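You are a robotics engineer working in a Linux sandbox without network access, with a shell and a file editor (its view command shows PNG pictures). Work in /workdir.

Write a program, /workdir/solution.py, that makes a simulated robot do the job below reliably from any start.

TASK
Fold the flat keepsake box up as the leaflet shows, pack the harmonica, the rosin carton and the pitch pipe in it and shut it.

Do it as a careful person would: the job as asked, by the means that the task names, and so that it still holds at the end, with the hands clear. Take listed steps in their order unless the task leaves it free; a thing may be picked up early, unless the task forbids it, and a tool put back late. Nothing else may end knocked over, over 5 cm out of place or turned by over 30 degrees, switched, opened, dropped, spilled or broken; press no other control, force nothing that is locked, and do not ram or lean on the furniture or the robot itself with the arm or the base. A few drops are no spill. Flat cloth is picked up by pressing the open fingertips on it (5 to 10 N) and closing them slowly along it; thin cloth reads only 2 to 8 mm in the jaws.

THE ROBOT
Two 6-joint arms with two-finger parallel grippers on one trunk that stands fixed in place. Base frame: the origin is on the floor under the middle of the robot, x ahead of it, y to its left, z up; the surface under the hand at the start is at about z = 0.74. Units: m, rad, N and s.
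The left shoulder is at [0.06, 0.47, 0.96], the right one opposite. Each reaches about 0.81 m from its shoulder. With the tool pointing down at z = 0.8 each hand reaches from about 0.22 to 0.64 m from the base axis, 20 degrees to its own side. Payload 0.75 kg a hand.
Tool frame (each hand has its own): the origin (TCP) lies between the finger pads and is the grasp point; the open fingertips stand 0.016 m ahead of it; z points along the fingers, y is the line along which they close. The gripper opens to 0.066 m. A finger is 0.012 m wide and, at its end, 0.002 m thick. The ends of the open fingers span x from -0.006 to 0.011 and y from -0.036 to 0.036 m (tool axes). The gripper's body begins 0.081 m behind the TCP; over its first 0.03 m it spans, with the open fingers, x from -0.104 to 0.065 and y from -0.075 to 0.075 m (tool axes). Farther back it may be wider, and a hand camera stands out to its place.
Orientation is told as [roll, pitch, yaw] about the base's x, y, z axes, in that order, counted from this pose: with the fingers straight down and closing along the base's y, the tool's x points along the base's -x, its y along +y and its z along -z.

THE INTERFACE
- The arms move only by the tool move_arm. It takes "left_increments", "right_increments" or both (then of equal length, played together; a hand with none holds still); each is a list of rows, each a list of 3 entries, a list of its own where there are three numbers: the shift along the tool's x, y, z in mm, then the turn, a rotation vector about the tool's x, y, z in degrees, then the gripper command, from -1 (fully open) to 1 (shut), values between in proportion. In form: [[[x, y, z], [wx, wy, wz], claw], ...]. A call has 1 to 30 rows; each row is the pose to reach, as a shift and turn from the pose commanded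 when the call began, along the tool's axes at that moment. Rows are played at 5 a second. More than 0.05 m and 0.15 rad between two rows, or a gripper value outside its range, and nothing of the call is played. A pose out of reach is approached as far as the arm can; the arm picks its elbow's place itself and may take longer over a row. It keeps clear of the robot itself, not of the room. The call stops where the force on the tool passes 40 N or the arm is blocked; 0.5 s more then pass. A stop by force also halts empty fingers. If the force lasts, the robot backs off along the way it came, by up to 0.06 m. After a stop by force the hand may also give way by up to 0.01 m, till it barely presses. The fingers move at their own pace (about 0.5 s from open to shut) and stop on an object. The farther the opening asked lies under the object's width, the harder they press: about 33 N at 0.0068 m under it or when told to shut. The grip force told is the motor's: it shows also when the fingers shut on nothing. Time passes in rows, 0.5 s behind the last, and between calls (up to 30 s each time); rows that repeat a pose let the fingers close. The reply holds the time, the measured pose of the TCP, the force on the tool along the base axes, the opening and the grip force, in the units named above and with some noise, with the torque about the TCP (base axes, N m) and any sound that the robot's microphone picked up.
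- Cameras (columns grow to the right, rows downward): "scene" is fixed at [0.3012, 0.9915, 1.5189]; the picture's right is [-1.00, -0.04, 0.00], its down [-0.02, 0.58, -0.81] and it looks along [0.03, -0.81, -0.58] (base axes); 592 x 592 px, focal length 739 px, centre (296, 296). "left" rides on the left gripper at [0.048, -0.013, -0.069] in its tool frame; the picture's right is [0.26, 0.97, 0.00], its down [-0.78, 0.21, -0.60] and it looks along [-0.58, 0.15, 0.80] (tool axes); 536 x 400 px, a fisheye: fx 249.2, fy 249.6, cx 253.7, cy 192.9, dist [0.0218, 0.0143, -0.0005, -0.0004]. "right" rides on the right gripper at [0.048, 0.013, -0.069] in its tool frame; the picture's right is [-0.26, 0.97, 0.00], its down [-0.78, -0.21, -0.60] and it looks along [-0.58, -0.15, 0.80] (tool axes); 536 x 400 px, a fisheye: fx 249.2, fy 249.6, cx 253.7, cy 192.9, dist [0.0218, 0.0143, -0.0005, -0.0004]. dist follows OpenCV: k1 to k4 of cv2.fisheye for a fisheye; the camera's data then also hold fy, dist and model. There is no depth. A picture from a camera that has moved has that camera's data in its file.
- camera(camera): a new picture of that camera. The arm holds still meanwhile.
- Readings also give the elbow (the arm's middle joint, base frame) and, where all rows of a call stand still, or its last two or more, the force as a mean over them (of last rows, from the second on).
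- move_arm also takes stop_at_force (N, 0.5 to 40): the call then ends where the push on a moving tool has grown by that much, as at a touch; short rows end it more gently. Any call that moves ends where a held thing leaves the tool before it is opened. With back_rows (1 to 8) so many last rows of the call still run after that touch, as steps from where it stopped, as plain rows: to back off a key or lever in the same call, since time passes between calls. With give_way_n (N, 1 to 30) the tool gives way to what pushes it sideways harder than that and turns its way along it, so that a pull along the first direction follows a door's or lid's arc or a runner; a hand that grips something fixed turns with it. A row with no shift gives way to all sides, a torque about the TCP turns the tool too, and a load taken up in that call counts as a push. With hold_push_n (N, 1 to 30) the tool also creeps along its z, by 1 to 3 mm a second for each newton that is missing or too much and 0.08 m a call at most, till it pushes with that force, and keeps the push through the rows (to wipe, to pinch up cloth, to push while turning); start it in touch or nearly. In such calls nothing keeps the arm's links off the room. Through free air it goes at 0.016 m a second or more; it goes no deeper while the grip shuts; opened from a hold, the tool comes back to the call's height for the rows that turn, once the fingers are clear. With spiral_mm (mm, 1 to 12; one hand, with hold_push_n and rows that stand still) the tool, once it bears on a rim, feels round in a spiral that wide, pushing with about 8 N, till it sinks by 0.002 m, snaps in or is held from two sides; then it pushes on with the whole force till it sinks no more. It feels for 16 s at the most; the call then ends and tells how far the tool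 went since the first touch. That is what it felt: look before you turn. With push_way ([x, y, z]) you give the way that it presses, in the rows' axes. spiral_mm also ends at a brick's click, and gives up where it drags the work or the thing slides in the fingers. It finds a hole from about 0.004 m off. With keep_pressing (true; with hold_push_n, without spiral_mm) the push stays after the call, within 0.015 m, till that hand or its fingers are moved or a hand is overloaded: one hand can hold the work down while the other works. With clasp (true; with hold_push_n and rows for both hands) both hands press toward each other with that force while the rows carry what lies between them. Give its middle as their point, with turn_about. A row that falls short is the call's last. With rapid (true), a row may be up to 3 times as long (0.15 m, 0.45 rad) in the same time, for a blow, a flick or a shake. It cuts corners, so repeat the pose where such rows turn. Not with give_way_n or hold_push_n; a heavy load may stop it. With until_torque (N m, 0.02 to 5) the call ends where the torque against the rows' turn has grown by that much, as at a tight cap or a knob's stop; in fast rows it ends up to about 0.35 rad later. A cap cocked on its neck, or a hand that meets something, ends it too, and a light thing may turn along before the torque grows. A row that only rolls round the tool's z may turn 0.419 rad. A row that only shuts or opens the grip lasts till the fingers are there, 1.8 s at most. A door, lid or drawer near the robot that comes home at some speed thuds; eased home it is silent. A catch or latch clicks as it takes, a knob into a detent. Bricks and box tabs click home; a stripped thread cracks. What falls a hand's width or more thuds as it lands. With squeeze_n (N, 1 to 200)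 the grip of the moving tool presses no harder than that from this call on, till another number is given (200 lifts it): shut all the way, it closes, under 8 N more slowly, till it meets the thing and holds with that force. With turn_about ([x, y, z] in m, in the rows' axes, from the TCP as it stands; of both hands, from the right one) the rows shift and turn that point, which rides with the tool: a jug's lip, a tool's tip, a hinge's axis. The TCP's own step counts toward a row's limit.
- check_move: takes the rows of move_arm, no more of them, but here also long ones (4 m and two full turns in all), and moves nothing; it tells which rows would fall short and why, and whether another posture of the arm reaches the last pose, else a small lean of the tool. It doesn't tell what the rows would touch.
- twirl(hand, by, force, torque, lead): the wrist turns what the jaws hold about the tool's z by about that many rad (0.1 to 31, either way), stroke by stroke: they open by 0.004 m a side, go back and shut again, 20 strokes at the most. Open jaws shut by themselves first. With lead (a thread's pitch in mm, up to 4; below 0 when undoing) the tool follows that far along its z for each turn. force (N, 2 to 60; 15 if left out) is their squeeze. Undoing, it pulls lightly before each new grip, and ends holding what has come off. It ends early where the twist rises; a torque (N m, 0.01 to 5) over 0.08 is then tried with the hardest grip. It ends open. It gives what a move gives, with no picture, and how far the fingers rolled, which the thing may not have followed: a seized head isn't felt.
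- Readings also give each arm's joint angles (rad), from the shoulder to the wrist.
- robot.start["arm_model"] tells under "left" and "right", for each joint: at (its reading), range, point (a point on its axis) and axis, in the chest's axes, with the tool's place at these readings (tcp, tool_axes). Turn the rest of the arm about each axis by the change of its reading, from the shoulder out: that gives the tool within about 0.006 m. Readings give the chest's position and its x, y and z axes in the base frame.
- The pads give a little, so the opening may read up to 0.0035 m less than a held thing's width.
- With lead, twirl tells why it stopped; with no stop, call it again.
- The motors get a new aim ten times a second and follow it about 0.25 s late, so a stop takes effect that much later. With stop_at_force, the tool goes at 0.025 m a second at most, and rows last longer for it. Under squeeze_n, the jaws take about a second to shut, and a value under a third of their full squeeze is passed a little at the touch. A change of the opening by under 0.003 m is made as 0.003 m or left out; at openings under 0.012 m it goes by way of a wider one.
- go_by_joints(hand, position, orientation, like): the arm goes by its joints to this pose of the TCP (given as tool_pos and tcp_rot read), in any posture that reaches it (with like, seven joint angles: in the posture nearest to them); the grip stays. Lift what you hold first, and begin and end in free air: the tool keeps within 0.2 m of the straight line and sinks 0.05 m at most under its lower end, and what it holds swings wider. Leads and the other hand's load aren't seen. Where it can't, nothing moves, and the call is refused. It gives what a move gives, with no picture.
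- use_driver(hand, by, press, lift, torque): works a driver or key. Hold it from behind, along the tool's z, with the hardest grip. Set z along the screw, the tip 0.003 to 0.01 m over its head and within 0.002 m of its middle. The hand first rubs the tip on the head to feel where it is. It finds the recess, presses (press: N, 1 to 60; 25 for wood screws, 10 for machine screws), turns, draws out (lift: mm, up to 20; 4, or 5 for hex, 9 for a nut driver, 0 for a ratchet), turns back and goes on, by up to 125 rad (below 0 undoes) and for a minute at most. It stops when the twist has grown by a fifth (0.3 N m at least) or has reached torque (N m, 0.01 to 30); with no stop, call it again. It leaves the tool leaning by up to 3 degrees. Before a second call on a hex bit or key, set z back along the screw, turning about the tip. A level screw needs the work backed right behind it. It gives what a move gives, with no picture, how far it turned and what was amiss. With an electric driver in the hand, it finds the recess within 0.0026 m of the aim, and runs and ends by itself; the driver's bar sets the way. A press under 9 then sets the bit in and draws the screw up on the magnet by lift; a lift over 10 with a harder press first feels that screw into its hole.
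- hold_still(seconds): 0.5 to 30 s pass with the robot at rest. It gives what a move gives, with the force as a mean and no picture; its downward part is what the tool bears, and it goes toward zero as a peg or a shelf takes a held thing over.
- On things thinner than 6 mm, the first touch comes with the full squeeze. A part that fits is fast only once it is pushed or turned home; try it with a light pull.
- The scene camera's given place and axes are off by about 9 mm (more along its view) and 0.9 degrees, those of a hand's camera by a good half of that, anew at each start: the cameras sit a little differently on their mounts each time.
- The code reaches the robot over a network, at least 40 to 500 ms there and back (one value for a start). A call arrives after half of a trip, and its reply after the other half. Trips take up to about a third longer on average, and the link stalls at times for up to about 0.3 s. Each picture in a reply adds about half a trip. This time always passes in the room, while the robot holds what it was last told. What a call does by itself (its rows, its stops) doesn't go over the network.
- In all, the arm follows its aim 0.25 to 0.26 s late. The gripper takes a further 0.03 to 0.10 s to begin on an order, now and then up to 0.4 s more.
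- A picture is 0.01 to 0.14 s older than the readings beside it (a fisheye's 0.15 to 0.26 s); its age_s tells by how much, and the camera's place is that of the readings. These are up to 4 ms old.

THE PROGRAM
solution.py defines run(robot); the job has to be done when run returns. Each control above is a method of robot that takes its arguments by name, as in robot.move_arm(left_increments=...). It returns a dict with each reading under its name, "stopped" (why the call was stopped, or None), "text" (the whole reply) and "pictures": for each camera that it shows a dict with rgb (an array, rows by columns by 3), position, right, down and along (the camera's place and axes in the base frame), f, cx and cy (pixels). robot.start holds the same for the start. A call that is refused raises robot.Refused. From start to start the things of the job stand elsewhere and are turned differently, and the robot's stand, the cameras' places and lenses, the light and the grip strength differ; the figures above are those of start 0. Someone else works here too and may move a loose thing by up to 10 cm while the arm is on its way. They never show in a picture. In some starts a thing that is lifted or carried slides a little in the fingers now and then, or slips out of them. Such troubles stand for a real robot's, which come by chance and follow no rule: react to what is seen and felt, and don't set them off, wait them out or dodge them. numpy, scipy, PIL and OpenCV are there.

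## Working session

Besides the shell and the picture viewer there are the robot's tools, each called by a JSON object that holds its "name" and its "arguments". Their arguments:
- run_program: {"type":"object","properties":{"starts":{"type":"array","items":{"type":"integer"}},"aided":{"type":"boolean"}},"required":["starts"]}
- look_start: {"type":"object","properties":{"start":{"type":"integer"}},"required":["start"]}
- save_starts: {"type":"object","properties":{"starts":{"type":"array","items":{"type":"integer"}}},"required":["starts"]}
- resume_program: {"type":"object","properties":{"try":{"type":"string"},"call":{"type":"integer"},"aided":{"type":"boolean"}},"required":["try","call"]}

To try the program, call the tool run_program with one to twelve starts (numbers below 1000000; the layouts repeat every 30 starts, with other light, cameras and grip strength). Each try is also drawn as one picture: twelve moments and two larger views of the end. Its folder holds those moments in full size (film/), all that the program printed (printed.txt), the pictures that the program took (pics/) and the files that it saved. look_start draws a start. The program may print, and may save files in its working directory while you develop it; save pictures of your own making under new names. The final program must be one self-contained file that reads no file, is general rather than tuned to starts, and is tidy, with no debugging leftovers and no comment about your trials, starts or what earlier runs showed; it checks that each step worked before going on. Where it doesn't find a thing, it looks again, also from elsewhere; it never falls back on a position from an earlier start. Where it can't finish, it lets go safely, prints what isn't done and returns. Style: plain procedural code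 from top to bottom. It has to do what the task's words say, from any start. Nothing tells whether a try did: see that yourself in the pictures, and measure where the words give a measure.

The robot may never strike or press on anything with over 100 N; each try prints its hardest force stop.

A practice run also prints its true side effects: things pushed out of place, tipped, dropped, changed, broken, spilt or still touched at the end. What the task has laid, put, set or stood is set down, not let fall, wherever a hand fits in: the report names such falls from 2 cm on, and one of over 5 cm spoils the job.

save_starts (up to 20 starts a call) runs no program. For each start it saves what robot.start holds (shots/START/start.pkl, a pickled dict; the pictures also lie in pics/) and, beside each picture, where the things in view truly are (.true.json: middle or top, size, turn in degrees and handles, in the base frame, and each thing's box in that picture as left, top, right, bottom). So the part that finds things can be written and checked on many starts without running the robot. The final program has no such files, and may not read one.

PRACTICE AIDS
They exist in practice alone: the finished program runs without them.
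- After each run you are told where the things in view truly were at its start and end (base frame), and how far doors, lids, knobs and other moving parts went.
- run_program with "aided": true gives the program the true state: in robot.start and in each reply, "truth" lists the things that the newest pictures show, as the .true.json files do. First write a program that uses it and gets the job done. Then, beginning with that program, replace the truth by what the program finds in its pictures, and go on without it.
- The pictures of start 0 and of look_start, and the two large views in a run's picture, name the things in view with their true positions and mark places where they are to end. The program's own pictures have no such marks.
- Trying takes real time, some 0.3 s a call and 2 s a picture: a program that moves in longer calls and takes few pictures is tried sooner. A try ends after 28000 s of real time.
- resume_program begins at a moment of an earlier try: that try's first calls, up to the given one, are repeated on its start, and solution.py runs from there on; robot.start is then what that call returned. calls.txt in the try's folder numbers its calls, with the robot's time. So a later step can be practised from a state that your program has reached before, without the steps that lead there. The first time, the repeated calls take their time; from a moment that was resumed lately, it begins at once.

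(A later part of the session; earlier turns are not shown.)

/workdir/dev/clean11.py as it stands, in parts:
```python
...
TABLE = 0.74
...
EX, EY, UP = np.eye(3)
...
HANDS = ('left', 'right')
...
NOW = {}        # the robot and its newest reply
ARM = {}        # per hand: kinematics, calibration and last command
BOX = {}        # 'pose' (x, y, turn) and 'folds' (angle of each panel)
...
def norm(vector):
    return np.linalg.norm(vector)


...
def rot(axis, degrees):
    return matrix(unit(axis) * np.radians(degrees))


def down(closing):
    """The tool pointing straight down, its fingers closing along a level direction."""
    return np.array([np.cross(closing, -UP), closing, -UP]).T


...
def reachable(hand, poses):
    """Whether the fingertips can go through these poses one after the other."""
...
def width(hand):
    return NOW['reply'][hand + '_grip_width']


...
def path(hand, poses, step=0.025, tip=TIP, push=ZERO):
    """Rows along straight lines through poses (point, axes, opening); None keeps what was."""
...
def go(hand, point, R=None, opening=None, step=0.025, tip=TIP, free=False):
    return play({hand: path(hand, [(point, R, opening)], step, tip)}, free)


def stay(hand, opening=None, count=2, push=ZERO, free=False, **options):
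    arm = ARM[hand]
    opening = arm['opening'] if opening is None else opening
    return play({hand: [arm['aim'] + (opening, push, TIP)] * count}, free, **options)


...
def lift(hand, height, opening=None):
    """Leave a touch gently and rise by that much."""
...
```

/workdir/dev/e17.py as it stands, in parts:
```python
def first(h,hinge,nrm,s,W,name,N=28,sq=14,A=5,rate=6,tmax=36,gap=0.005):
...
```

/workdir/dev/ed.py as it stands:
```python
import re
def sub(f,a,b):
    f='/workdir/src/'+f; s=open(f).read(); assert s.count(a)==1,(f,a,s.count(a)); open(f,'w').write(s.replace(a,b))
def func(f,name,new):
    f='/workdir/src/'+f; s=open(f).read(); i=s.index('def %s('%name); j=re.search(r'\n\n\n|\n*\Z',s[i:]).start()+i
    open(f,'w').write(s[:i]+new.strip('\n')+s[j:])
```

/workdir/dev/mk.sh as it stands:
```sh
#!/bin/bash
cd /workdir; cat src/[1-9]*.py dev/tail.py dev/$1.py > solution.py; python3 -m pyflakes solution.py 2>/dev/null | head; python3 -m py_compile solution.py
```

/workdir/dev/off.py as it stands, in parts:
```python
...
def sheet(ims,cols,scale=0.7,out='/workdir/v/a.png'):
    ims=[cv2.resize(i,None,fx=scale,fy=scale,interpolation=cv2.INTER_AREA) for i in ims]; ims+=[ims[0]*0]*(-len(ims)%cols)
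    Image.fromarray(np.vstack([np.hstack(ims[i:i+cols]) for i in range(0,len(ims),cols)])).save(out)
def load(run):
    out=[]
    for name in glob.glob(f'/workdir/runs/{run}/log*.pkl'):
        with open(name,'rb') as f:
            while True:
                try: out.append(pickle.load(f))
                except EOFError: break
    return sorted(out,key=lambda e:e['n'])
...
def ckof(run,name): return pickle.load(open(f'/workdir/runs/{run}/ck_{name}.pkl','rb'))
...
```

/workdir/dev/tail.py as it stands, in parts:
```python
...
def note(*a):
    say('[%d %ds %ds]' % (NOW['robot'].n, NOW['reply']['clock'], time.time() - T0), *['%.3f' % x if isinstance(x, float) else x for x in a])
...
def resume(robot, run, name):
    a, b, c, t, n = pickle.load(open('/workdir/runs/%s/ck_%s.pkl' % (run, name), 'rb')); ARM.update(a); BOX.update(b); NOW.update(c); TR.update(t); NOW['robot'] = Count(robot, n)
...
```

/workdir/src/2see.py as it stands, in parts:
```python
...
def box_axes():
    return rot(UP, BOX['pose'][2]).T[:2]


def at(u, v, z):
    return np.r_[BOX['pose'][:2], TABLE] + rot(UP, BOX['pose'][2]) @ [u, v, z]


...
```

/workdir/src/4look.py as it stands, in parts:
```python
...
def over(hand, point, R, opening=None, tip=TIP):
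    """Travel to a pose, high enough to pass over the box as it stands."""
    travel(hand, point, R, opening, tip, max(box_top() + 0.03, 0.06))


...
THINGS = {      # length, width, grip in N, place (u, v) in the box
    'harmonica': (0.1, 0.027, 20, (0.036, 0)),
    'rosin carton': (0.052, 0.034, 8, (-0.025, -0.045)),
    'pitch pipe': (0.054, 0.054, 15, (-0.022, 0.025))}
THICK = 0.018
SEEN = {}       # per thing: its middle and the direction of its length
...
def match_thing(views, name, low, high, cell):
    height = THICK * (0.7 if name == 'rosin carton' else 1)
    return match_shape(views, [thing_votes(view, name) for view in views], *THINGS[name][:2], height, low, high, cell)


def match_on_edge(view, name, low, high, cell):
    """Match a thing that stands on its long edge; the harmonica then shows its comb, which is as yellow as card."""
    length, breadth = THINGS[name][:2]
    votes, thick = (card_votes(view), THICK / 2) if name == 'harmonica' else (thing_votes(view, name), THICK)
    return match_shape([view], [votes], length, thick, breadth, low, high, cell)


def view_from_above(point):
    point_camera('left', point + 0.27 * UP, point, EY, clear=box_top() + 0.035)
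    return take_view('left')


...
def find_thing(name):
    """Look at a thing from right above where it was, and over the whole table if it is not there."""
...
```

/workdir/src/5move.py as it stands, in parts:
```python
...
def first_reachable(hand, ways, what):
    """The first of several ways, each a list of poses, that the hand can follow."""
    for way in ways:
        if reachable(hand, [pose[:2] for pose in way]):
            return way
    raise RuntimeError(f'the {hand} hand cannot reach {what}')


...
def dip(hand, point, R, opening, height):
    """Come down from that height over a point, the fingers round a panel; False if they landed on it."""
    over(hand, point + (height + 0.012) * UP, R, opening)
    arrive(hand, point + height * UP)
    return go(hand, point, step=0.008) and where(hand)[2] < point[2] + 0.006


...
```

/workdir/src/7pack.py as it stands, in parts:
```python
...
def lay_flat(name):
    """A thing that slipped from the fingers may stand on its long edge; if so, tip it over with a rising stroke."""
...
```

{"name": "run_program", "arguments": {"starts": [185,181,183,186], "aided": true}}

```text
start 185: the program ran to its end; ended at 641 s after 300 calls; force stops 0; side effects: none; picture: runs/089_start185/film.png
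truly, at the start (base frame, m): flat keepsake box middle [0.328, -0.158, 0.741], turned -175.0 degrees; harmonica middle [0.484, 0.183, 0.749], turned 78.0 degrees; flat keepsake box inside top [0.328, -0.159, 0.743], turned -175.0 degrees; rosin carton middle [0.355, 0.29, 0.749], turned 174.0 degrees; pitch pipe middle [0.283, 0.122, 0.748], turned 171.0 degrees; flat keepsake box front wall middle [0.317, -0.036, 0.741], turned to -0.0 degrees (shut 90.0, open 0.0); flat keepsake box wall top middle [0.314, -0.007, 0.741], turned to -0.0 degrees (shut 90.0, open 0.0); flat keepsake box right front ear middle [0.2, -0.046, 0.741], turned to -0.0 degrees (shut 90.0, open 0.0); flat keepsake box inner wall middle [0.312, 0.021, 0.741], turned to 0.0 degrees (shut 90.0, open 0.0); flat keepsake box right side middle [0.211, -0.168, 0.741], turned to 0.0 degrees (shut 90.0, open 0.0); flat keepsake box left front ear middle [0.433, -0.025, 0.741], turned to -0.0 degrees (shut 90.0, open 0.0); flat keepsake box left side middle [0.444, -0.147, 0.741], turned to 0.0 degrees (shut 90.0, open 0.0); flat keepsake box back wall middle [0.339, -0.279, 0.741], turned to -0.0 degrees (shut 90.0, open 0.0); flat keepsake box right back ear middle [0.222, -0.289, 0.741], turned to 0.0 degrees (shut 90.0, open 0.0); flat keepsake box left back ear middle [0.455, -0.268, 0.741], turned to 0.0 degrees (shut 90.0, open 0.0)
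truly, at the end (base frame, m): flat keepsake box middle [0.328, -0.158, 0.741], turned -175.0 degrees; harmonica middle [0.456, 0.174, 0.749], turned -171.0 degrees; flat keepsake box inside top [0.328, -0.159, 0.743], turned -175.0 degrees; rosin carton middle [0.437, 0.305, 0.749], turned -5.0 degrees; pitch pipe middle [0.283, 0.122, 0.748], turned 171.0 degrees; flat keepsake box lid middle [0.349, -0.396, 0.741], turned to 0.0 degrees (shut 90.0, open 0.0); flat keepsake box right lid wing middle [0.243, -0.409, 0.741], turned to 0.0 degrees (shut 90.0, open 0.0); flat keepsake box lid flap middle [0.359, -0.508, 0.741], turned to 0.0 degrees (shut 90.0, open 0.0); flat keepsake box left front ear middle [0.433, -0.025, 0.741], turned to -0.0 degrees (shut 90.0, open 0.0); flat keepsake box back wall middle [0.339, -0.279, 0.741], turned to -0.0 degrees (shut 90.0, open 0.0); flat keepsake box left lid wing middle [0.456, -0.39, 0.741], turned to 0.0 degrees (shut 90.0, open 0.0); flat keepsake box right back ear middle [0.222, -0.289, 0.741], turned to 0.0 degrees (shut 90.0, open 0.0); flat keepsake box inner wall middle [0.312, 0.021, 0.741], turned to 0.0 degrees (shut 90.0, open 0.0); flat keepsake box wall top middle [0.314, -0.007, 0.741], turned to -0.0 degrees (shut 90.0, open 0.0); flat keepsake box left back ear middle [0.455, -0.268, 0.741], turned to 0.0 degrees (shut 90.0, open 0.0); flat keepsake box front wall middle [0.317, -0.036, 0.741], turned to -0.0 degrees (shut 90.0, open 0.0)
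truly, parts that move: flat keepsake box front wall turns from 90 (shut) to 0 (open) degrees: -0 at the start, -0 to -0 on the way, -0 at the end; flat keepsake box wall top turns from 90 (shut) to 0 (open) degrees: -0 at the start, -0 to -0 on the way, -0 at the end; flat keepsake box right front ear turns from 90 (shut) to 0 (open) degrees: -0 at the start, -0 to -0 on the way, -0 at the end; flat keepsake box inner wall turns from 90 (shut) to 0 (open) degrees: 0 at the start, 0 to 0 on the way, 0 at the end; flat keepsake box right side turns from 90 (shut) to 0 (open) degrees: 0 at the start, 0 to 0 on the way, 0 at the end; flat keepsake box left front ear turns from 90 (shut) to 0 (open) degrees: -0 at the start, -0 to -0 on the way, -0 at the end; flat keepsake box left side turns from 90 (shut) to 0 (open) degrees: 0 at the start, 0 to 0 on the way, 0 at the end; flat keepsake box back wall turns from 90 (shut) to 0 (open) degrees: -0 at the start, -0 to -0 on the way, -0 at the end
DONE back wall=0 lid=0 flap=0 far wing=0 near wing=0 [ 0.328 -0.158  5.   ]
harmonica 180 -> 180 [2. 2.]
rosin carton ERROR the left hand cannot reach [0.43  0.235 0.79 ]
harmonica 180 -> 180 [2. 3.]

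start 181: the program ran to its end; ended at 639 s after 335 calls; force stops 0; side effects: harmonica was dropped, not set down; harmonica was let fall 9 cm into its place; picture: runs/089_start181/film.png
truly, at the start (base frame, m): flat keepsake box middle [0.367, -0.103, 0.741], turned -165.0 degrees; harmonica middle [0.487, 0.155, 0.749], turned -87.0 degrees; flat keepsake box inside top [0.367, -0.104, 0.743], turned -165.0 degrees; rosin carton middle [0.271, 0.169, 0.749], turned 82.0 degrees; pitch pipe middle [0.283, 0.32, 0.748], turned 140.0 degrees; flat keepsake box right front ear middle [0.221, -0.016, 0.741], turned to -0.0 degrees (shut 90.0, open 0.0); flat keepsake box front wall middle [0.334, 0.015, 0.741], turned to -0.0 degrees (shut 90.0, open 0.0); flat keepsake box right side middle [0.254, -0.134, 0.741], turned to 0.0 degrees (shut 90.0, open 0.0); flat keepsake box wall top middle [0.326, 0.043, 0.741], turned to -0.0 degrees (shut 90.0, open 0.0); flat keepsake box inner wall middle [0.319, 0.071, 0.741], turned to 0.0 degrees (shut 90.0, open 0.0); flat keepsake box left front ear middle [0.447, 0.047, 0.741], turned to -0.0 degrees (shut 90.0, open 0.0); flat keepsake box left side middle [0.48, -0.071, 0.741], turned to 0.0 degrees (shut 90.0, open 0.0); flat keepsake box right back ear middle [0.286, -0.251, 0.741], turned to 0.0 degrees (shut 90.0, open 0.0); flat keepsake box back wall middle [0.399, -0.22, 0.741], turned to -0.0 degrees (shut 90.0, open 0.0); flat keepsake box left back ear middle [0.512, -0.189, 0.741], turned to 0.0 degrees (shut 90.0, open 0.0); box leaflet middle [0.661, -0.013, 0.873], turned -96.0 degrees
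truly, at the end (base frame, m): flat keepsake box middle [0.365, -0.104, 0.742], turned -164.0 degrees; harmonica middle [0.539, 0.225, 0.749], turned -3.0 degrees; flat keepsake box inside top [0.366, -0.105, 0.743], turned -164.0 degrees; rosin carton middle [0.546, 0.158, 0.749], turned 138.0 degrees; pitch pipe middle [0.283, 0.32, 0.748], turned 140.0 degrees; flat keepsake box left front ear middle [0.444, 0.046, 0.742], turned to -0.0 degrees (shut 90.0, open 0.0); flat keepsake box right lid wing middle [0.329, -0.366, 0.741], turned to 0.0 degrees (shut 90.0, open 0.0); box leaflet middle [0.661, -0.013, 0.873], turned -96.0 degrees; flat keepsake box lid middle [0.431, -0.334, 0.742], turned to 0.0 degrees (shut 90.0, open 0.0); flat keepsake box lid flap middle [0.461, -0.442, 0.742], turned to -0.0 degrees (shut 90.0, open 0.0); flat keepsake box inner wall middle [0.316, 0.069, 0.742], turned to 0.0 degrees (shut 90.0, open 0.0); flat keepsake box right back ear middle [0.286, -0.253, 0.742], turned to 0.0 degrees (shut 90.0, open 0.0); flat keepsake box wall top middle [0.324, 0.042, 0.742], turned to -0.0 degrees (shut 90.0, open 0.0); flat keepsake box front wall middle [0.332, 0.014, 0.742], turned to 0.0 degrees (shut 90.0, open 0.0); flat keepsake box back wall middle [0.399, -0.221, 0.742], turned to -0.0 degrees (shut 90.0, open 0.0); flat keepsake box left side middle [0.478, -0.072, 0.742], turned to -0.0 degrees (shut 90.0, open 0.0)
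truly, parts that move: flat keepsake box right front ear turns from 90 (shut) to 0 (open) degrees: -0 at the start, -0 to -0 on the way, 0 at the end; flat keepsake box front wall turns from 90 (shut) to 0 (open) degrees: -0 at the start, -0 to -0 on the way, 0 at the end; flat keepsake box right side turns from 90 (shut) to 0 (open) degrees: 0 at the start, 0 to 0 on the way, -0 at the end; flat keepsake box wall top turns from 90 (shut) to 0 (open) degrees: -0 at the start, -0 to -0 on the way, -0 at the end; flat keepsake box inner wall turns from 90 (shut) to 0 (open) degrees: 0 at the start, 0 to 0 on the way, 0 at the end; flat keepsake box left front ear turns from 90 (shut) to 0 (open) degrees: -0 at the start, -0 to -0 on the way, -0 at the end; flat keepsake box left side turns from 90 (shut) to 0 (open) degrees: 0 at the start, 0 to 0 on the way, -0 at the end; flat keepsake box right back ear turns from 90 (shut) to 0 (open) degrees: 0 at the start, 0 to 0 on the way, 0 at the end
DONE back wall=0 lid=0 flap=0 far wing=0 near wing=0 [ 0.367 -0.103 15.   ]
harmonica 0 -> 0 [-6.  4.]
rosin carton ERROR the left hand cannot reach [0.5   0.137 0.791]
harmonica 0 -> 0 [-9.  9.]

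start 183: the program ran to its end; ended at 707 s after 379 calls; force stops 0; side effects: rosin carton was let fall 2 cm into its place; picture: runs/089_start183/film.png
truly, at the start (base frame, m): flat keepsake box middle [0.394, -0.153, 0.741], turned -174.0 degrees; harmonica middle [0.548, 0.129, 0.749], turned -175.0 degrees; flat keepsake box inside top [0.394, -0.155, 0.743], turned -174.0 degrees; rosin carton middle [0.328, 0.147, 0.749], turned 12.0 degrees; pitch pipe middle [0.407, 0.17, 0.748], turned 77.0 degrees; flat keepsake box inner wall middle [0.374, 0.025, 0.741], turned to 0.0 degrees (shut 90.0, open 0.0); flat keepsake box wall top middle [0.377, -0.003, 0.741], turned to -0.0 degrees (shut 90.0, open 0.0); flat keepsake box front wall middle [0.38, -0.032, 0.741], turned to -0.0 degrees (shut 90.0, open 0.0); flat keepsake box right side middle [0.277, -0.166, 0.741], turned to 0.0 degrees (shut 90.0, open 0.0); flat keepsake box left front ear middle [0.497, -0.019, 0.741], turned to -0.0 degrees (shut 90.0, open 0.0); flat keepsake box right front ear middle [0.264, -0.044, 0.741], turned to -0.0 degrees (shut 90.0, open 0.0); flat keepsake box right back ear middle [0.29, -0.287, 0.741], turned to 0.0 degrees (shut 90.0, open 0.0); flat keepsake box back wall middle [0.407, -0.275, 0.741], turned to -0.0 degrees (shut 90.0, open 0.0); flat keepsake box left side middle [0.51, -0.141, 0.741], turned to 0.0 degrees (shut 90.0, open 0.0); flat keepsake box left back ear middle [0.523, -0.262, 0.741], turned to 0.0 degrees (shut 90.0, open 0.0); flat keepsake box right lid wing middle [0.313, -0.406, 0.741], turned to 0.0 degrees (shut 90.0, open 0.0)
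truly, at the end (base frame, m): flat keepsake box middle [0.394, -0.153, 0.741], turned -174.0 degrees; harmonica middle [0.534, 0.187, 0.749], turned 177.0 degrees; flat keepsake box inside top [0.394, -0.155, 0.743], turned -174.0 degrees; rosin carton middle [0.432, 0.271, 0.749], turned 148.0 degrees; pitch pipe middle [0.407, 0.17, 0.748], turned 77.0 degrees; flat keepsake box right lid wing middle [0.313, -0.406, 0.741], turned to 0.0 degrees (shut 90.0, open 0.0); flat keepsake box lid middle [0.419, -0.391, 0.741], turned to 0.0 degrees (shut 90.0, open 0.0); flat keepsake box inner wall middle [0.374, 0.025, 0.741], turned to 0.0 degrees (shut 90.0, open 0.0); flat keepsake box left front ear middle [0.497, -0.019, 0.741], turned to -0.0 degrees (shut 90.0, open 0.0); flat keepsake box right back ear middle [0.29, -0.287, 0.741], turned to 0.0 degrees (shut 90.0, open 0.0); flat keepsake box lid flap middle [0.431, -0.503, 0.741], turned to 0.0 degrees (shut 90.0, open 0.0); flat keepsake box wall top middle [0.377, -0.003, 0.741], turned to -0.0 degrees (shut 90.0, open 0.0); flat keepsake box back wall middle [0.407, -0.275, 0.741], turned to -0.0 degrees (shut 90.0, open 0.0); flat keepsake box front wall middle [0.38, -0.032, 0.741], turned to -0.0 degrees (shut 90.0, open 0.0); flat keepsake box left lid wing middle [0.526, -0.383, 0.741], turned to 0.0 degrees (shut 90.0, open 0.0); flat keepsake box right side middle [0.277, -0.166, 0.741], turned to 0.0 degrees (shut 90.0, open 0.0)
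truly, parts that move: flat keepsake box inner wall turns from 90 (shut) to 0 (open) degrees: 0 at the start, 0 to 0 on the way, 0 at the end; flat keepsake box wall top turns from 90 (shut) to 0 (open) degrees: -0 at the start, -0 to -0 on the way, -0 at the end; flat keepsake box front wall turns from 90 (shut) to 0 (open) degrees: -0 at the start, -0 to -0 on the way, -0 at the end; flat keepsake box right side turns from 90 (shut) to 0 (open) degrees: 0 at the start, 0 to 0 on the way, 0 at the end; flat keepsake box left front ear turns from 90 (shut) to 0 (open) degrees: -0 at the start, -0 to -0 on the way, -0 at the end; flat keepsake box right front ear turns from 90 (shut) to 0 (open) degrees: -0 at the start, -0 to -0 on the way, -0 at the end; flat keepsake box right back ear turns from 90 (shut) to 0 (open) degrees: 0 at the start, 0 to 0 on the way, 0 at the end; flat keepsake box back wall turns from 90 (shut) to 0 (open) degrees: -0 at the start, -0 to -0 on the way, -0 at the end
DONE back wall=0 lid=0 flap=0 far wing=0 near wing=0 [ 0.394 -0.153  6.   ]
harmonica 63 -> 0 [ 5. -3.]
rosin carton 0 -> 0 [ 5. -2.]
harmonica 0 -> 0 [ 6. -4.]

start 186: the program ran to its end; ended at 556 s after 300 calls; force stops 0; side effects: none; picture: runs/089_start186/film.png
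truly, at the start (base frame, m): flat keepsake box middle [0.453, -0.253, 0.741], turned 169.0 degrees; harmonica middle [0.565, 0.125, 0.749], turned -166.0 degrees; flat keepsake box inside top [0.452, -0.254, 0.743], turned 169.0 degrees; rosin carton middle [0.31, 0.124, 0.749], turned 160.0 degrees; pitch pipe middle [0.54, 0.013, 0.748], turned -60.0 degrees; flat keepsake box right side middle [0.337, -0.231, 0.741], turned to 0.0 degrees (shut 90.0, open 0.0); flat keepsake box right back ear middle [0.315, -0.351, 0.741], turned to 0.0 degrees (shut 90.0, open 0.0); flat keepsake box back wall middle [0.43, -0.373, 0.741], turned to -0.0 degrees (shut 90.0, open 0.0); flat keepsake box right front ear middle [0.36, -0.111, 0.741], turned to -0.0 degrees (shut 90.0, open 0.0); flat keepsake box front wall middle [0.475, -0.132, 0.741], turned to -0.0 degrees (shut 90.0, open 0.0); flat keepsake box left side middle [0.568, -0.274, 0.741], turned to 0.0 degrees (shut 90.0, open 0.0); flat keepsake box wall top middle [0.48, -0.104, 0.741], turned to -0.0 degrees (shut 90.0, open 0.0); flat keepsake box left back ear middle [0.545, -0.394, 0.741], turned to 0.0 degrees (shut 90.0, open 0.0); flat keepsake box inner wall middle [0.486, -0.076, 0.741], turned to 0.0 degrees (shut 90.0, open 0.0); flat keepsake box lid middle [0.408, -0.488, 0.741], turned to 0.0 degrees (shut 90.0, open 0.0); flat keepsake box right lid wing middle [0.303, -0.471, 0.741], turned to 0.0 degrees (shut 90.0, open 0.0)
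truly, at the end (base frame, m): flat keepsake box middle [0.453, -0.253, 0.741], turned 169.0 degrees; harmonica middle [0.36, 0.252, 0.749], turned 108.0 degrees; flat keepsake box inside top [0.452, -0.254, 0.743], turned 169.0 degrees; rosin carton middle [0.348, 0.113, 0.749], turned 156.0 degrees; pitch pipe middle [0.54, 0.013, 0.748], turned -60.0 degrees; flat keepsake box right lid wing middle [0.303, -0.471, 0.741], turned to 0.0 degrees (shut 90.0, open 0.0); flat keepsake box right back ear middle [0.315, -0.351, 0.741], turned to 0.0 degrees (shut 90.0, open 0.0); flat keepsake box lid middle [0.408, -0.488, 0.741], turned to 0.0 degrees (shut 90.0, open 0.0); flat keepsake box back wall middle [0.43, -0.373, 0.741], turned to -0.0 degrees (shut 90.0, open 0.0); flat keepsake box right side middle [0.337, -0.231, 0.741], turned to 0.0 degrees (shut 90.0, open 0.0); flat keepsake box lid flap middle [0.388, -0.598, 0.741], turned to 0.0 degrees (shut 90.0, open 0.0); flat keepsake box left lid wing middle [0.513, -0.511, 0.741], turned to 0.0 degrees (shut 90.0, open 0.0); flat keepsake box left back ear middle [0.545, -0.394, 0.741], turned to 0.0 degrees (shut 90.0, open 0.0); flat keepsake box inner wall middle [0.486, -0.076, 0.741], turned to 0.0 degrees (shut 90.0, open 0.0); flat keepsake box right front ear middle [0.36, -0.111, 0.741], turned to -0.0 degrees (shut 90.0, open 0.0); flat keepsake box wall top middle [0.48, -0.104, 0.741], turned to -0.0 degrees (shut 90.0, open 0.0)
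truly, parts that move: flat keepsake box right side turns from 90 (shut) to 0 (open) degrees: 0 at the start, 0 to 0 on the way, 0 at the end; flat keepsake box right back ear turns from 90 (shut) to 0 (open) degrees: 0 at the start, 0 to 0 on the way, 0 at the end; flat keepsake box back wall turns from 90 (shut) to 0 (open) degrees: -0 at the start, -0 to -0 on the way, -0 at the end; flat keepsake box right front ear turns from 90 (shut) to 0 (open) degrees: -0 at the start, -0 to -0 on the way, -0 at the end; flat keepsake box front wall turns from 90 (shut) to 0 (open) degrees: -0 at the start, -0 to -0 on the way, -0 at the end; flat keepsake box left side turns from 90 (shut) to 0 (open) degrees: 0 at the start, 0 to 0 on the way, 0 at the end; flat keepsake box wall top turns from 90 (shut) to 0 (open) degrees: -0 at the start, -0 to -0 on the way, -0 at the end; flat keepsake box left back ear turns from 90 (shut) to 0 (open) degrees: 0 at the start, 0 to 0 on the way, 0 at the end
DONE back wall=0 lid=0 flap=0 far wing=0 near wing=0 [  0.453  -0.253 -11.   ]
harmonica 0 -> 0 [ 4. -1.]
rosin carton ERROR the left hand cannot reach [0.34  0.124 0.791]
harmonica ERROR the left hand cannot reach [0.412 0.26  0.791]
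The left hand could not be parked: the left hand cannot reach [0.383 0.252 0.919].
```

```bash
cd /workdir && grep -c "stand_up" runs/089_*/notes.txt; grep -A12 Traceback runs/089_start18[156]/notes.txt | grep " in " | sed 's/.* in //' | tr '\n' ' '; echo
cat > dev/x13.py <<'E'
def resume_view(robot, runs):
    best = None
    for name in runs:
        with open('/workdir/runs/%s/log_edge.pkl' % name, 'rb') as f:
            while True:
                try: e = pickle.load(f)
                except EOFError: break
                d = norm(np.array(e['reply']['left_tool_pos']) - robot.start['left_tool_pos']) + 0.01 * abs(e['reply']['clock'] - robot.start['clock'])
                if not best or d < best[0]: best = d, name, e
    _, name, e = best
    resume(robot, name, 'room'); SEEN.update(NOW['seen']); ARM['left'].update(e['arm']); NOW['reply'] = e['reply']; TR.update(e['truth']); NOW['until'] = 1e9; NOW['tag'] = 'edge'
    print(name, e['n'], best[0])
def run(robot):
    resume_view(robot, ['088_start185', '088_start180'])
    name = 'harmonica'; SEEN[name][0] = np.r_[np.array(TR[name]['centre'][:2]) + 0.012, TABLE]; before = TR[name]['tilt']
    lay_flat(name); find_thing(name); print(name, before, '->', TR[name]['tilt'], np.round((SEEN[name][0] - TR[name]['centre'])[:2] * 1000))
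    print(''.join(l[:75] + l[-60:] for l in open('notes.txt')))
E
dev/mk.sh x13; sed -n '116,120p' runs/088_start185/calls.txt | cut -c1-120
```

```text
runs/089_start181/notes.txt:2
runs/089_start183/notes.txt:5
runs/089_start185/notes.txt:3
runs/089_start186/notes.txt:4
run stand_up go play moves.items()}, 0 commands run stand_up go play moves.items()}, 0 commands run stand_up go play moves.items()}, 0 commands run stand_up go play moves.items()}, 0 commands 
116 225.7 s move_arm
117 227.0 s move_arm
118 227.4 s camera
119 229.0 s move_arm
120 230.3 s move_arm
```

{"name": "resume_program", "arguments": {"try": "088_start185", "call": 118, "aided": true}}

```text
start 185: the program ran to its end; ended at 342 s after 61 calls; force stops 0; side effects: none; picture: runs/090_start185/film.png
truly, at the start (base frame, m): flat keepsake box middle [0.328, -0.158, 0.741], turned -175.0 degrees; harmonica middle [0.484, 0.183, 0.749], turned 78.0 degrees; flat keepsake box inside top [0.328, -0.159, 0.743], turned -175.0 degrees; rosin carton middle [0.355, 0.29, 0.749], turned 174.0 degrees; pitch pipe middle [0.283, 0.122, 0.748], turned 171.0 degrees; flat keepsake box front wall middle [0.317, -0.036, 0.741], turned to -0.0 degrees (shut 90.0, open 0.0); flat keepsake box wall top middle [0.314, -0.007, 0.741], turned to -0.0 degrees (shut 90.0, open 0.0); flat keepsake box right front ear middle [0.2, -0.046, 0.741], turned to -0.0 degrees (shut 90.0, open 0.0); flat keepsake box inner wall middle [0.312, 0.021, 0.741], turned to 0.0 degrees (shut 90.0, open 0.0); flat keepsake box right side middle [0.211, -0.168, 0.741], turned to 0.0 degrees (shut 90.0, open 0.0); flat keepsake box left front ear middle [0.433, -0.025, 0.741], turned to -0.0 degrees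 (shut 90.0, open 0.0); flat keepsake box left side middle [0.444, -0.147, 0.741], turned to 0.0 degrees (shut 90.0, open 0.0); flat keepsake box back wall middle [0.339, -0.279, 0.741], turned to -0.0 degrees (shut 90.0, open 0.0); flat keepsake box right back ear middle [0.222, -0.289, 0.741], turned to 0.0 degrees (shut 90.0, open 0.0); flat keepsake box left back ear middle [0.455, -0.268, 0.741], turned to 0.0 degrees (shut 90.0, open 0.0)
truly, at the end (base frame, m): flat keepsake box middle [0.328, -0.158, 0.741], turned -175.0 degrees; flat keepsake box inside top [0.328, -0.159, 0.743], turned -175.0 degrees; rosin carton middle [0.355, 0.29, 0.749], turned 174.0 degrees; pitch pipe middle [0.283, 0.122, 0.748], turned 171.0 degrees; flat keepsake box left side middle [0.444, -0.147, 0.741], turned to 0.0 degrees (shut 90.0, open 0.0); flat keepsake box left front ear middle [0.433, -0.025, 0.741], turned to -0.0 degrees (shut 90.0, open 0.0); box leaflet middle [0.679, -0.171, 0.873], turned -90.0 degrees; flat keepsake box left back ear middle [0.455, -0.268, 0.741], turned to 0.0 degrees (shut 90.0, open 0.0); flat keepsake box front wall middle [0.317, -0.036, 0.741], turned to -0.0 degrees (shut 90.0, open 0.0); flat keepsake box wall top middle [0.314, -0.007, 0.741], turned to -0.0 degrees (shut 90.0, open 0.0); flat keepsake box back wall middle [0.339, -0.279, 0.741], turned to -0.0 degrees (shut 90.0, open 0.0); flat keepsake box lid flap middle [0.359, -0.508, 0.741], turned to 0.0 degrees (shut 90.0, open 0.0); flat keepsake box inner wall middle [0.312, 0.021, 0.741], turned to 0.0 degrees (shut 90.0, open 0.0); flat keepsake box right side middle [0.211, -0.168, 0.741], turned to 0.0 degrees (shut 90.0, open 0.0); flat keepsake box right lid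 wing middle [0.243, -0.409, 0.741], turned to 0.0 degrees (shut 90.0, open 0.0); flat keepsake box left lid wing middle [0.456, -0.39, 0.741], turned to 0.0 degrees (shut 90.0, open 0.0)
truly, parts that move: flat keepsake box front wall turns from 90 (shut) to 0 (open) degrees: -0 at the start, -0 to -0 on the way, -0 at the end; flat keepsake box wall top turns from 90 (shut) to 0 (open) degrees: -0 at the start, -0 to -0 on the way, -0 at the end; flat keepsake box right front ear turns from 90 (shut) to 0 (open) degrees: -0 at the start, -0 to -0 on the way, -0 at the end; flat keepsake box inner wall turns from 90 (shut) to 0 (open) degrees: 0 at the start, 0 to 0 on the way, 0 at the end; flat keepsake box right side turns from 90 (shut) to 0 (open) degrees: 0 at the start, 0 to 0 on the way, 0 at the end; flat keepsake box left front ear turns from 90 (shut) to 0 (open) degrees: -0 at the start, -0 to -0 on the way, -0 at the end; flat keepsake box left side turns from 90 (shut) to 0 (open) degrees: 0 at the start, 0 to 0 on the way, 0 at the end; flat keepsake box back wall turns from 90 (shut) to 0 (open) degrees: -0 at the start, -0 to -0 on the way, -0 at the end
088_start185 118 0.004244948974278371
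harmonica 90 -> 90 [ 167. -510.]
[104 233s 140s] on edge harmonica 0.86334926 [0.499 0.216 0.74 ] 0.2337838918], 'yaw': 142.0, 'tilt': 90, 'foot_top_z': [0.74, 0.767]}
[113 253s 154s] on edge harmonica 0.861377 [0.485 0.201 0.74 ] 0.34396106 {18], 'yaw': 141.0, 'tilt': 90, 'foot_top_z': [0.74, 0.767]}
[122 270s 164s] on edge harmonica 0.8627303 [0.471 0.178 0.74 ] 0.34942314 18], 'yaw': 141.0, 'tilt': 90, 'foot_top_z': [0.74, 0.767]}
[131 287s 174s] on edge harmonica 0.8579656 [0.455 0.162 0.74 ] 0.3359116 {18], 'yaw': 141.0, 'tilt': 90, 'foot_top_z': [0.74, 0.767]}
[140 304s 185s] hover harmonica 0.41275162 [0.367 0.174 0.74 ] [0.438, 0.14rmonica 0.41275162 [0.367 0.174 0.74 ] [0.438, 0.14, 0.753]
[155 329s 202s] survey harmonica 0.63214314 [ 0.588 -0.2    0.74 ]
9s 202s] survey harmonica 0.63214314 [ 0.588 -0.2    0.74 ]
[158 337s 207s] hover harmonica 0.55648065 [ 0.59  -0.344  0.74 ] [0.438, 0nica 0.55648065 [ 0.59  -0.344  0.74 ] [0.438, 0.14, 0.753]
[161 340s 209s] hover harmonica 0.5129278 [ 0.605 -0.369  0.74 ] [0.438, 0.onica 0.5129278 [ 0.605 -0.369  0.74 ] [0.438, 0.14, 0.753]
```

```bash
cd /workdir && cat > /tmp/e.py <<'E'
import sys; sys.path.insert(0,'/workdir/dev')
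from ed import *
func('7pack.py','lay_flat','''def rolling_ways(middle, along):
    """Ways to take a standing thing, roll it past its balance and draw back, those away from the box first."""
    ways = []
    for across in sorted(np.cross(UP, [along, -along]), key=lambda across: across @ (at(0, 0, 0) - middle)):
        for lean in (0, 15, -15, 30, -30):
            for sign in (-1, 1):
                start = rot(across, lean) @ down(sign * across)
                end, point = rot(np.cross(UP, across), 48) @ start, middle + 0.014 * across + 0.018 * UP
                ways.append([(middle + 0.013 * UP, start), (point, end), (point - 0.03 * end[:, 2], end)])
    return ways


def lay_flat(name):
    """A thing that slipped from the fingers may stand on its long edge; if so, roll it over."""
    hand = 'left'
    for _ in range(3):
        middle = SEEN[name][0]
        view, area = view_from_above(middle), (middle[:2] - 0.075, middle[:2] + 0.075, 0.0015)
        score, middle, along = match_on_edge(view, name, *area)
        note('on edge', name, score, middle, match_thing([view], name, *area)[0], TR.get(name))
        in_box = abs(box_axes() @ (middle - at(0, 0, 0))).max() < 0.11
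        if in_box or score < max(match_thing([view], name, *area)[0] + 0.1, 0.6):
            return
        start, end, back = first_reachable(hand, rolling_ways(middle, along), f'the {name}')
        if dip(hand, *start, 0.042, 0.025) and stay(hand, 0, 6, squeeze_n=THINGS[name][2]):
            note('rolling', width(hand))
            go(hand, *end)
            stay(hand, THICK + 0.01, 3)
            go(hand, *back, step=0.008)
            SEEN[name] = [np.r_[end[0][:2], TABLE], along]
        lift(hand, 0.05)
''')
E
python3 /tmp/e.py
cat > dev/q184.py <<'E'
exec(open('/workdir/dev/off.py').read())
a,b,c,t,n=ckof('087_start180','stand'); ARM.update(a); BOX.update(b); NOW.update(c)
for x in (0.27,0.33,0.4,0.47,0.54,0.6):
    line=''
    for y in (0.11,0.2,0.3,0.39):
        for turn in range(0,180,22):
            W=rolling_ways(np.array([x,y,TABLE]),rot(UP,turn)@EX)
            k=next((i for i,w in enumerate(W) if reachable('left',w)),None)
            line+='.' if k is None else 'A' if k<10 else 'b'
        line+='  '
    print(x,line)
E
time python3 dev/q184.py
```

```text
0.27 AAAbbbAAA  AAAbbbAAA  AAAbbAAAA  AAAbbAAAA  
0.33 AAAAbAAAA  AAAAbAAAA  AAAAbAAAA  AAAAbAAAA  
0.4 AAAAAAAAA  AAAAAAAAA  AAAAAAAAA  AAAAAAAAA  
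0.47 AAAbbAAAA  AAAbbAAAA  AAAAbAAAA  AAAAbAAAA  
0.54 AAbbbbAAA  AAAbbbAAA  AAAbbbAAA  AAAAbbAAA  
0.6 A....bbAA  AAA.bbbAA  AAAbbbbAA  AAAbbbbAA  
real	0m3.252s
user	0m3.275s
sys	0m0.070s
```

```bash
cd /workdir && sed -i "s/print(''.join(l\[:75\] + l\[-60:\] for l in open('notes.txt')))/print('\\\\n'.join(l[:80].strip() + ' ' + str(re.findall('tilt.: (..)', l)) for l in open('notes.txt')))/" dev/x13.py && dev/mk.sh x13; tail -2 dev/x13.py
```

```text
    lay_flat(name); find_thing(name); print(name, before, '->', TR[name]['tilt'], np.round((SEEN[name][0] - TR[name]['centre'])[:2] * 1000))
    print('\n'.join(l[:80].strip() + ' ' + str(re.findall('tilt.: (..)', l)) for l in open('notes.txt')))
```

{"name": "resume_program", "arguments": {"try": "088_start185", "call": 118, "aided": true}}

```text
start 185: the program ran to its end; ended at 264 s after 19 calls; force stops 0; side effects: none; picture: runs/091_start185/film.png
truly, at the start (base frame, m): flat keepsake box middle [0.328, -0.158, 0.741], turned -175.0 degrees; harmonica middle [0.484, 0.183, 0.749], turned 78.0 degrees; flat keepsake box inside top [0.328, -0.159, 0.743], turned -175.0 degrees; rosin carton middle [0.355, 0.29, 0.749], turned 174.0 degrees; pitch pipe middle [0.283, 0.122, 0.748], turned 171.0 degrees; flat keepsake box front wall middle [0.317, -0.036, 0.741], turned to -0.0 degrees (shut 90.0, open 0.0); flat keepsake box wall top middle [0.314, -0.007, 0.741], turned to -0.0 degrees (shut 90.0, open 0.0); flat keepsake box right front ear middle [0.2, -0.046, 0.741], turned to -0.0 degrees (shut 90.0, open 0.0); flat keepsake box inner wall middle [0.312, 0.021, 0.741], turned to 0.0 degrees (shut 90.0, open 0.0); flat keepsake box right side middle [0.211, -0.168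, 0.741], turned to 0.0 degrees (shut 90.0, open 0.0); flat keepsake box left front ear middle [0.433, -0.025, 0.741], turned to -0.0 degrees (shut 90.0, open 0.0); flat keepsake box left side middle [0.444, -0.147, 0.741], turned to 0.0 degrees (shut 90.0, open 0.0); flat keepsake box back wall middle [0.339, -0.279, 0.741], turned to -0.0 degrees (shut 90.0, open 0.0); flat keepsake box right back ear middle [0.222, -0.289, 0.741], turned to 0.0 degrees (shut 90.0, open 0.0); flat keepsake box left back ear middle [0.455, -0.268, 0.741], turned to 0.0 degrees (shut 90.0, open 0.0)
truly, at the end (base frame, m): flat keepsake box middle [0.328, -0.158, 0.741], turned -175.0 degrees; harmonica middle [0.511, 0.23, 0.749], turned 142.0 degrees; flat keepsake box inside top [0.328, -0.159, 0.743], turned -175.0 degrees; rosin carton middle [0.355, 0.29, 0.749], turned 174.0 degrees; pitch pipe middle [0.283, 0.122, 0.748], turned 171.0 degrees; flat keepsake box lid flap middle [0.359, -0.508, 0.741], turned to 0.0 degrees (shut 90.0, open 0.0); flat keepsake box right lid wing middle [0.243, -0.409, 0.741], turned to 0.0 degrees (shut 90.0, open 0.0); flat keepsake box left front ear middle [0.433, -0.025, 0.741], turned to -0.0 degrees (shut 90.0, open 0.0); flat keepsake box lid middle [0.349, -0.396, 0.741], turned to 0.0 degrees (shut 90.0, open 0.0); flat keepsake box inner wall middle [0.312, 0.021, 0.741], turned to 0.0 degrees (shut 90.0, open 0.0); flat keepsake box wall top middle [0.314, -0.007, 0.741], turned to -0.0 degrees (shut 90.0, open 0.0); flat keepsake box front wall middle [0.317, -0.036, 0.741], turned to -0.0 degrees (shut 90.0, open 0.0); flat keepsake box left lid wing middle [0.456, -0.39, 0.741], turned to 0.0 degrees (shut 90.0, open 0.0);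 flat keepsake box right back ear middle [0.222, -0.289, 0.741], turned to 0.0 degrees (shut 90.0, open 0.0); flat keepsake box left side middle [0.444, -0.147, 0.741], turned to 0.0 degrees (shut 90.0, open 0.0); box leaflet middle [0.679, -0.171, 0.873], turned -90.0 degrees
truly, parts that move: flat keepsake box front wall turns from 90 (shut) to 0 (open) degrees: -0 at the start, -0 to -0 on the way, -0 at the end; flat keepsake box wall top turns from 90 (shut) to 0 (open) degrees: -0 at the start, -0 to -0 on the way, -0 at the end; flat keepsake box right front ear turns from 90 (shut) to 0 (open) degrees: -0 at the start, -0 to -0 on the way, -0 at the end; flat keepsake box inner wall turns from 90 (shut) to 0 (open) degrees: 0 at the start, 0 to 0 on the way, 0 at the end; flat keepsake box right side turns from 90 (shut) to 0 (open) degrees: 0 at the start, 0 to 0 on the way, 0 at the end; flat keepsake box left front ear turns from 90 (shut) to 0 (open) degrees: -0 at the start, -0 to -0 on the way, -0 at the end; flat keepsake box left side turns from 90 (shut) to 0 (open) degrees: 0 at the start, 0 to 0 on the way, 0 at the end; flat keepsake box back wall turns from 90 (shut) to 0 (open) degrees: -0 at the start, -0 to -0 on the way, -0 at the end
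088_start185 118 0.004223606797750011
harmonica 90 -> 0 [ 1. -1.]
[104 233s 4s] on edge harmonica 0.8618279 [0.497 0.217 0.74 ] 0.23064019 {'name' ['90']
[109 246s 12s] rolling 0.017 []
[116 259s 22s] on edge harmonica 0.35781837 [0.431 0.153 0.74 ] 0.791366 {'name' ['0,']
[119 263s 24s] hover harmonica 0.8034154 [0.512 0.229 0.74 ] [0.511, 0.23, 0.749 []
```

{"name": "resume_program", "arguments": {"try": "088_start180", "call": 191, "aided": true}}

```text
start 180: the program ran to its end; ended at 364 s after 19 calls; force stops 0; side effects: none; picture: runs/092_start180/film.png
truly, at the start (base frame, m): flat keepsake box middle [0.373, -0.141, 0.741], turned 159.0 degrees; harmonica middle [0.399, 0.234, 0.749], turned -105.0 degrees; flat keepsake box inside top [0.373, -0.143, 0.743], turned 159.0 degrees; rosin carton middle [0.521, 0.126, 0.749], turned -71.0 degrees; pitch pipe middle [0.269, 0.126, 0.748], turned -51.0 degrees; flat keepsake box right side middle [0.264, -0.1, 0.741], turned to 0.0 degrees (shut 90.0, open 0.0); flat keepsake box front wall middle [0.416, -0.027, 0.741], turned to -0.0 degrees (shut 90.0, open 0.0); flat keepsake box back wall middle [0.33, -0.256, 0.741], turned to -0.0 degrees (shut 90.0, open 0.0); flat keepsake box right front ear middle [0.307, 0.015, 0.741], turned to -0.0 degrees (shut 90.0, open 0.0); flat keepsake box right back ear middle [0.221, -0.214, 0.741], turned to 0.0 degrees (shut 90.0, open 0.0); flat keepsake box wall top middle [0.427, 0.0, 0.741], turned to -0.0 degrees (shut 90.0, open 0.0); flat keepsake box left side middle [0.483, -0.182, 0.741], turned to 0.0 degrees (shut 90.0, open 0.0); flat keepsake box inner wall middle [0.437, 0.027, 0.741], turned to 0.0 degrees (shut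 90.0, open 0.0); flat keepsake box left front ear middle [0.526, -0.068, 0.741], turned to -0.0 degrees (shut 90.0, open 0.0); flat keepsake box left back ear middle [0.44, -0.296, 0.741], turned to 0.0 degrees (shut 90.0, open 0.0); flat keepsake box lid middle [0.289, -0.365, 0.741], turned to 0.0 degrees (shut 90.0, open 0.0)
truly, at the end (base frame, m): flat keepsake box middle [0.373, -0.141, 0.741], turned 159.0 degrees; harmonica middle [0.458, 0.365, 0.749], turned 1.0 degrees; flat keepsake box inside top [0.373, -0.143, 0.743], turned 159.0 degrees; rosin carton middle [0.521, 0.126, 0.749], turned -71.0 degrees; pitch pipe middle [0.269, 0.126, 0.748], turned -51.0 degrees; flat keepsake box lid flap middle [0.25, -0.47, 0.741], turned to 0.0 degrees (shut 90.0, open 0.0); flat keepsake box left lid wing middle [0.388, -0.406, 0.741], turned to 0.0 degrees (shut 90.0, open 0.0); flat keepsake box lid middle [0.289, -0.365, 0.741], turned to 0.0 degrees (shut 90.0, open 0.0); flat keepsake box inner wall middle [0.437, 0.027, 0.741], turned to 0.0 degrees (shut 90.0, open 0.0); flat keepsake box wall top middle [0.427, 0.0, 0.741], turned to -0.0 degrees (shut 90.0, open 0.0); flat keepsake box right lid wing middle [0.188, -0.331, 0.741], turned to 0.0 degrees (shut 90.0, open 0.0); flat keepsake box right front ear middle [0.307, 0.015, 0.741], turned to -0.0 degrees (shut 90.0, open 0.0); flat keepsake box front wall middle [0.416, -0.027, 0.741], turned to -0.0 degrees (shut 90.0, open 0.0); flat keepsake box left back ear middle [0.44, -0.296, 0.741], turned to 0.0 degrees (shut 90.0, open 0.0)
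truly, parts that move: flat keepsake box right side turns from 90 (shut) to 0 (open) degrees: 0 at the start, 0 to 0 on the way, 0 at the end; flat keepsake box front wall turns from 90 (shut) to 0 (open) degrees: -0 at the start, -0 to -0 on the way, -0 at the end; flat keepsake box back wall turns from 90 (shut) to 0 (open) degrees: -0 at the start, -0 to -0 on the way, -0 at the end; flat keepsake box right front ear turns from 90 (shut) to 0 (open) degrees: -0 at the start, -0 to -0 on the way, -0 at the end; flat keepsake box right back ear turns from 90 (shut) to 0 (open) degrees: 0 at the start, 0 to 0 on the way, 0 at the end; flat keepsake box wall top turns from 90 (shut) to 0 (open) degrees: -0 at the start, -0 to -0 on the way, -0 at the end; flat keepsake box left side turns from 90 (shut) to 0 (open) degrees: 0 at the start, 0 to 0 on the way, 0 at the end; flat keepsake box inner wall turns from 90 (shut) to 0 (open) degrees: 0 at the start, 0 to 0 on the way, 0 at the end
088_start180 191 0.001141421356236992
harmonica 90 -> 0 [ 5. -1.]
[104 336s 223s] on edge harmonica 0.837459 [0.46  0.341 0.74 ] 0.27841583 {'name ['90']
[109 349s 229s] rolling 0.017 []
[116 360s 238s] on edge harmonica 0.25879747 [0.39  0.299 0.74 ] 0.73111504 {'na ['0,']
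[119 363s 241s] hover harmonica 0.7239333 [0.463 0.364 0.74 ] [0.458, 0.365, 0.7 []
```

```bash
cd /workdir && ls -d runs/*_start42 shots/* | tr '\n' ' '; r=$(ls -d runs/*_start42 | tail -1); echo; cat $r/printed.txt | head; grep -v "^  " $r/notes.txt | head -20 | cut -c1-200; ls $r | head -20
cat > dev/q185.py <<'E'
exec(open('/workdir/dev/off.py').read())
run=os.path.basename(sorted(glob.glob('/workdir/runs/*_start42'))[-1])
L=load(run); print(len(L),[(e['n'],e['hand'][0]) for e in L][:50])
ims=[]
for h in HANDS:
    for e in [e for e in L if e['hand']==h][:18:3][:6]:
        im=cv2.imdecode(e['picture']['rgb'],1).copy(); cv2.putText(im,h+str(e['n']),(5,15),0,0.55,(0,255,0),2); ims.append(im)
sheet(ims,4,0.65)
E
python3 dev/q185.py
```

```text
runs/078_start42 shots/0 shots/1 shots/10 shots/1000 shots/1001 shots/1002 shots/1003 shots/1004 shots/1005 shots/1006 shots/1007 shots/1008 shots/1009 shots/1010 shots/1011 shots/1012 shots/1013 shots/1014 shots/1015 shots/1016 shots/1017 shots/1018 shots/1019 shots/1020 shots/1021 shots/1022 shots/1023 shots/1024 shots/1025 shots/1026 shots/1027 shots/1028 shots/1029 shots/1030 shots/1031 shots/1032 shots/1033 shots/1034 shots/1035 shots/1036 shots/1037 shots/1038 shots/11 shots/12 shots/13 shots/14 shots/15 shots/16 shots/17 shots/18 shots/19 shots/2 shots/20 shots/21 shots/22 shots/23 shots/24 shots/25 shots/26 shots/27 shots/28 shots/29 shots/3 shots/4 shots/42 shots/5 shots/6 shots/7 shots/8 shots/9 
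Trouble in finding the flat box: the left camera does not see the flat box well enough.
FAILED calibrate KeyError('right')
Traceback (most recent call last):
RuntimeError: the left camera does not see the flat box well enough

Traceback (most recent call last):
KeyError: 'right'

calls.txt
film.png
log.pkl
notes.txt
printed.txt
solution.py
41 [(0, 'r'), (5, 'r'), (8, 'r'), (11, 'r'), (14, 'r'), (17, 'r'), (20, 'r'), (23, 'r'), (26, 'r'), (29, 'r'), (32, 'r'), (35, 'r'), (38, 'r'), (41, 'r'), (46, 'l'), (49, 'l'), (52, 'l'), (56, 'l'), (59, 'l'), (62, 'l'), (66, 'l'), (69, 'l'), (72, 'l'), (75, 'l'), (78, 'l'), (81, 'l'), (84, 'l'), (87, 'l'), (90, 'l'), (93, 'l'), (96, 'l'), (99, 'l'), (102, 'l'), (105, 'l'), (108, 'l'), (111, 'l'), (114, 'l'), (117, 'l'), (120, 'l'), (123, 'l'), (126, 'l')]
```

View /workdir/v/a.png

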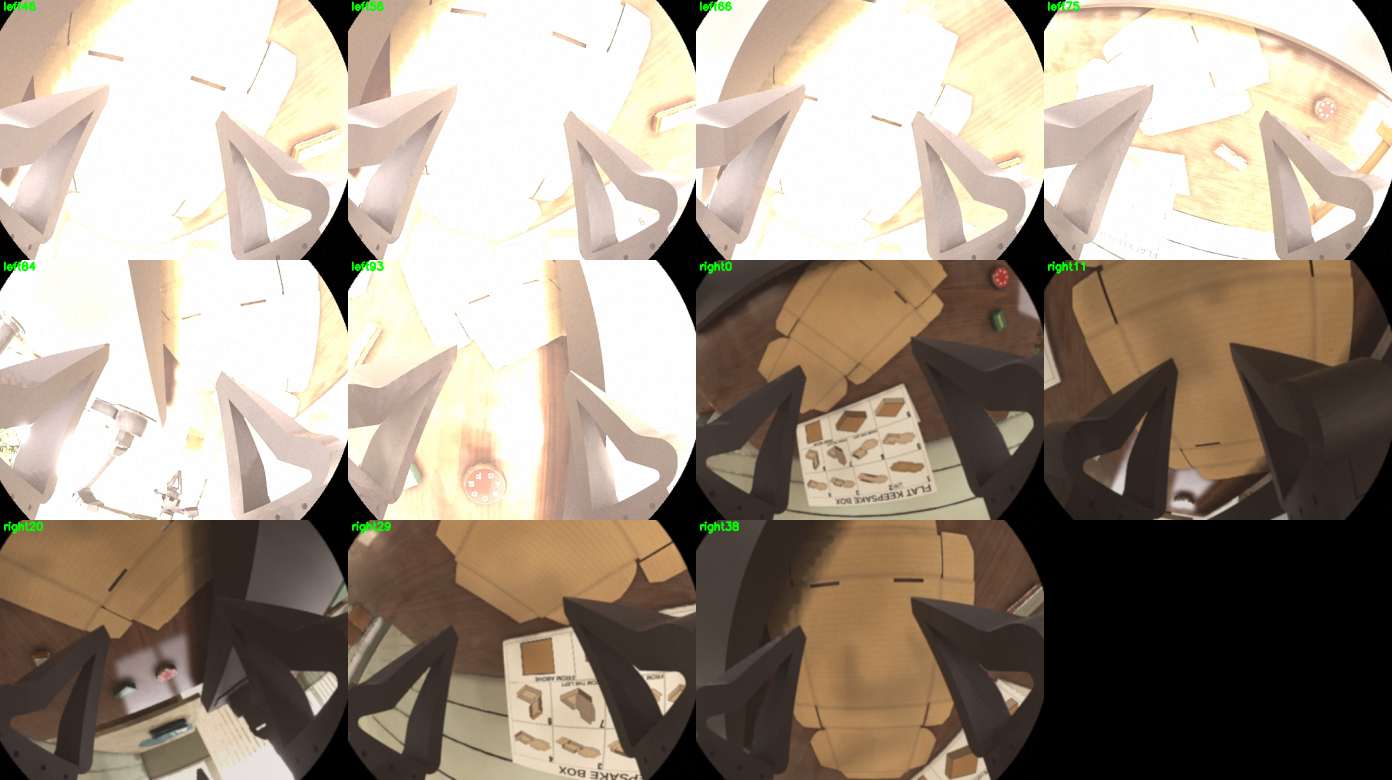

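```bash
cd /workdir && grep "STOOD" runs/089_start18[136]/notes.txt | grep -v "'tilt': 0\|'tilt': 180" | cut -c1-180; sed -i "s/\['088_start185', '088_start180'\]/['089_start183']/" dev/x13.py; dev/mk.sh x13
```

```text
runs/089_start183/notes.txt:[214 374s 241s] STOOD harmonica {'name': 'harmonica', 'centre': [0.495, 0.218, 0.754], 'size': [0.1, 0.027, 0.018], 'yaw': -178.0, 'tilt': 63, 'foot_top
```

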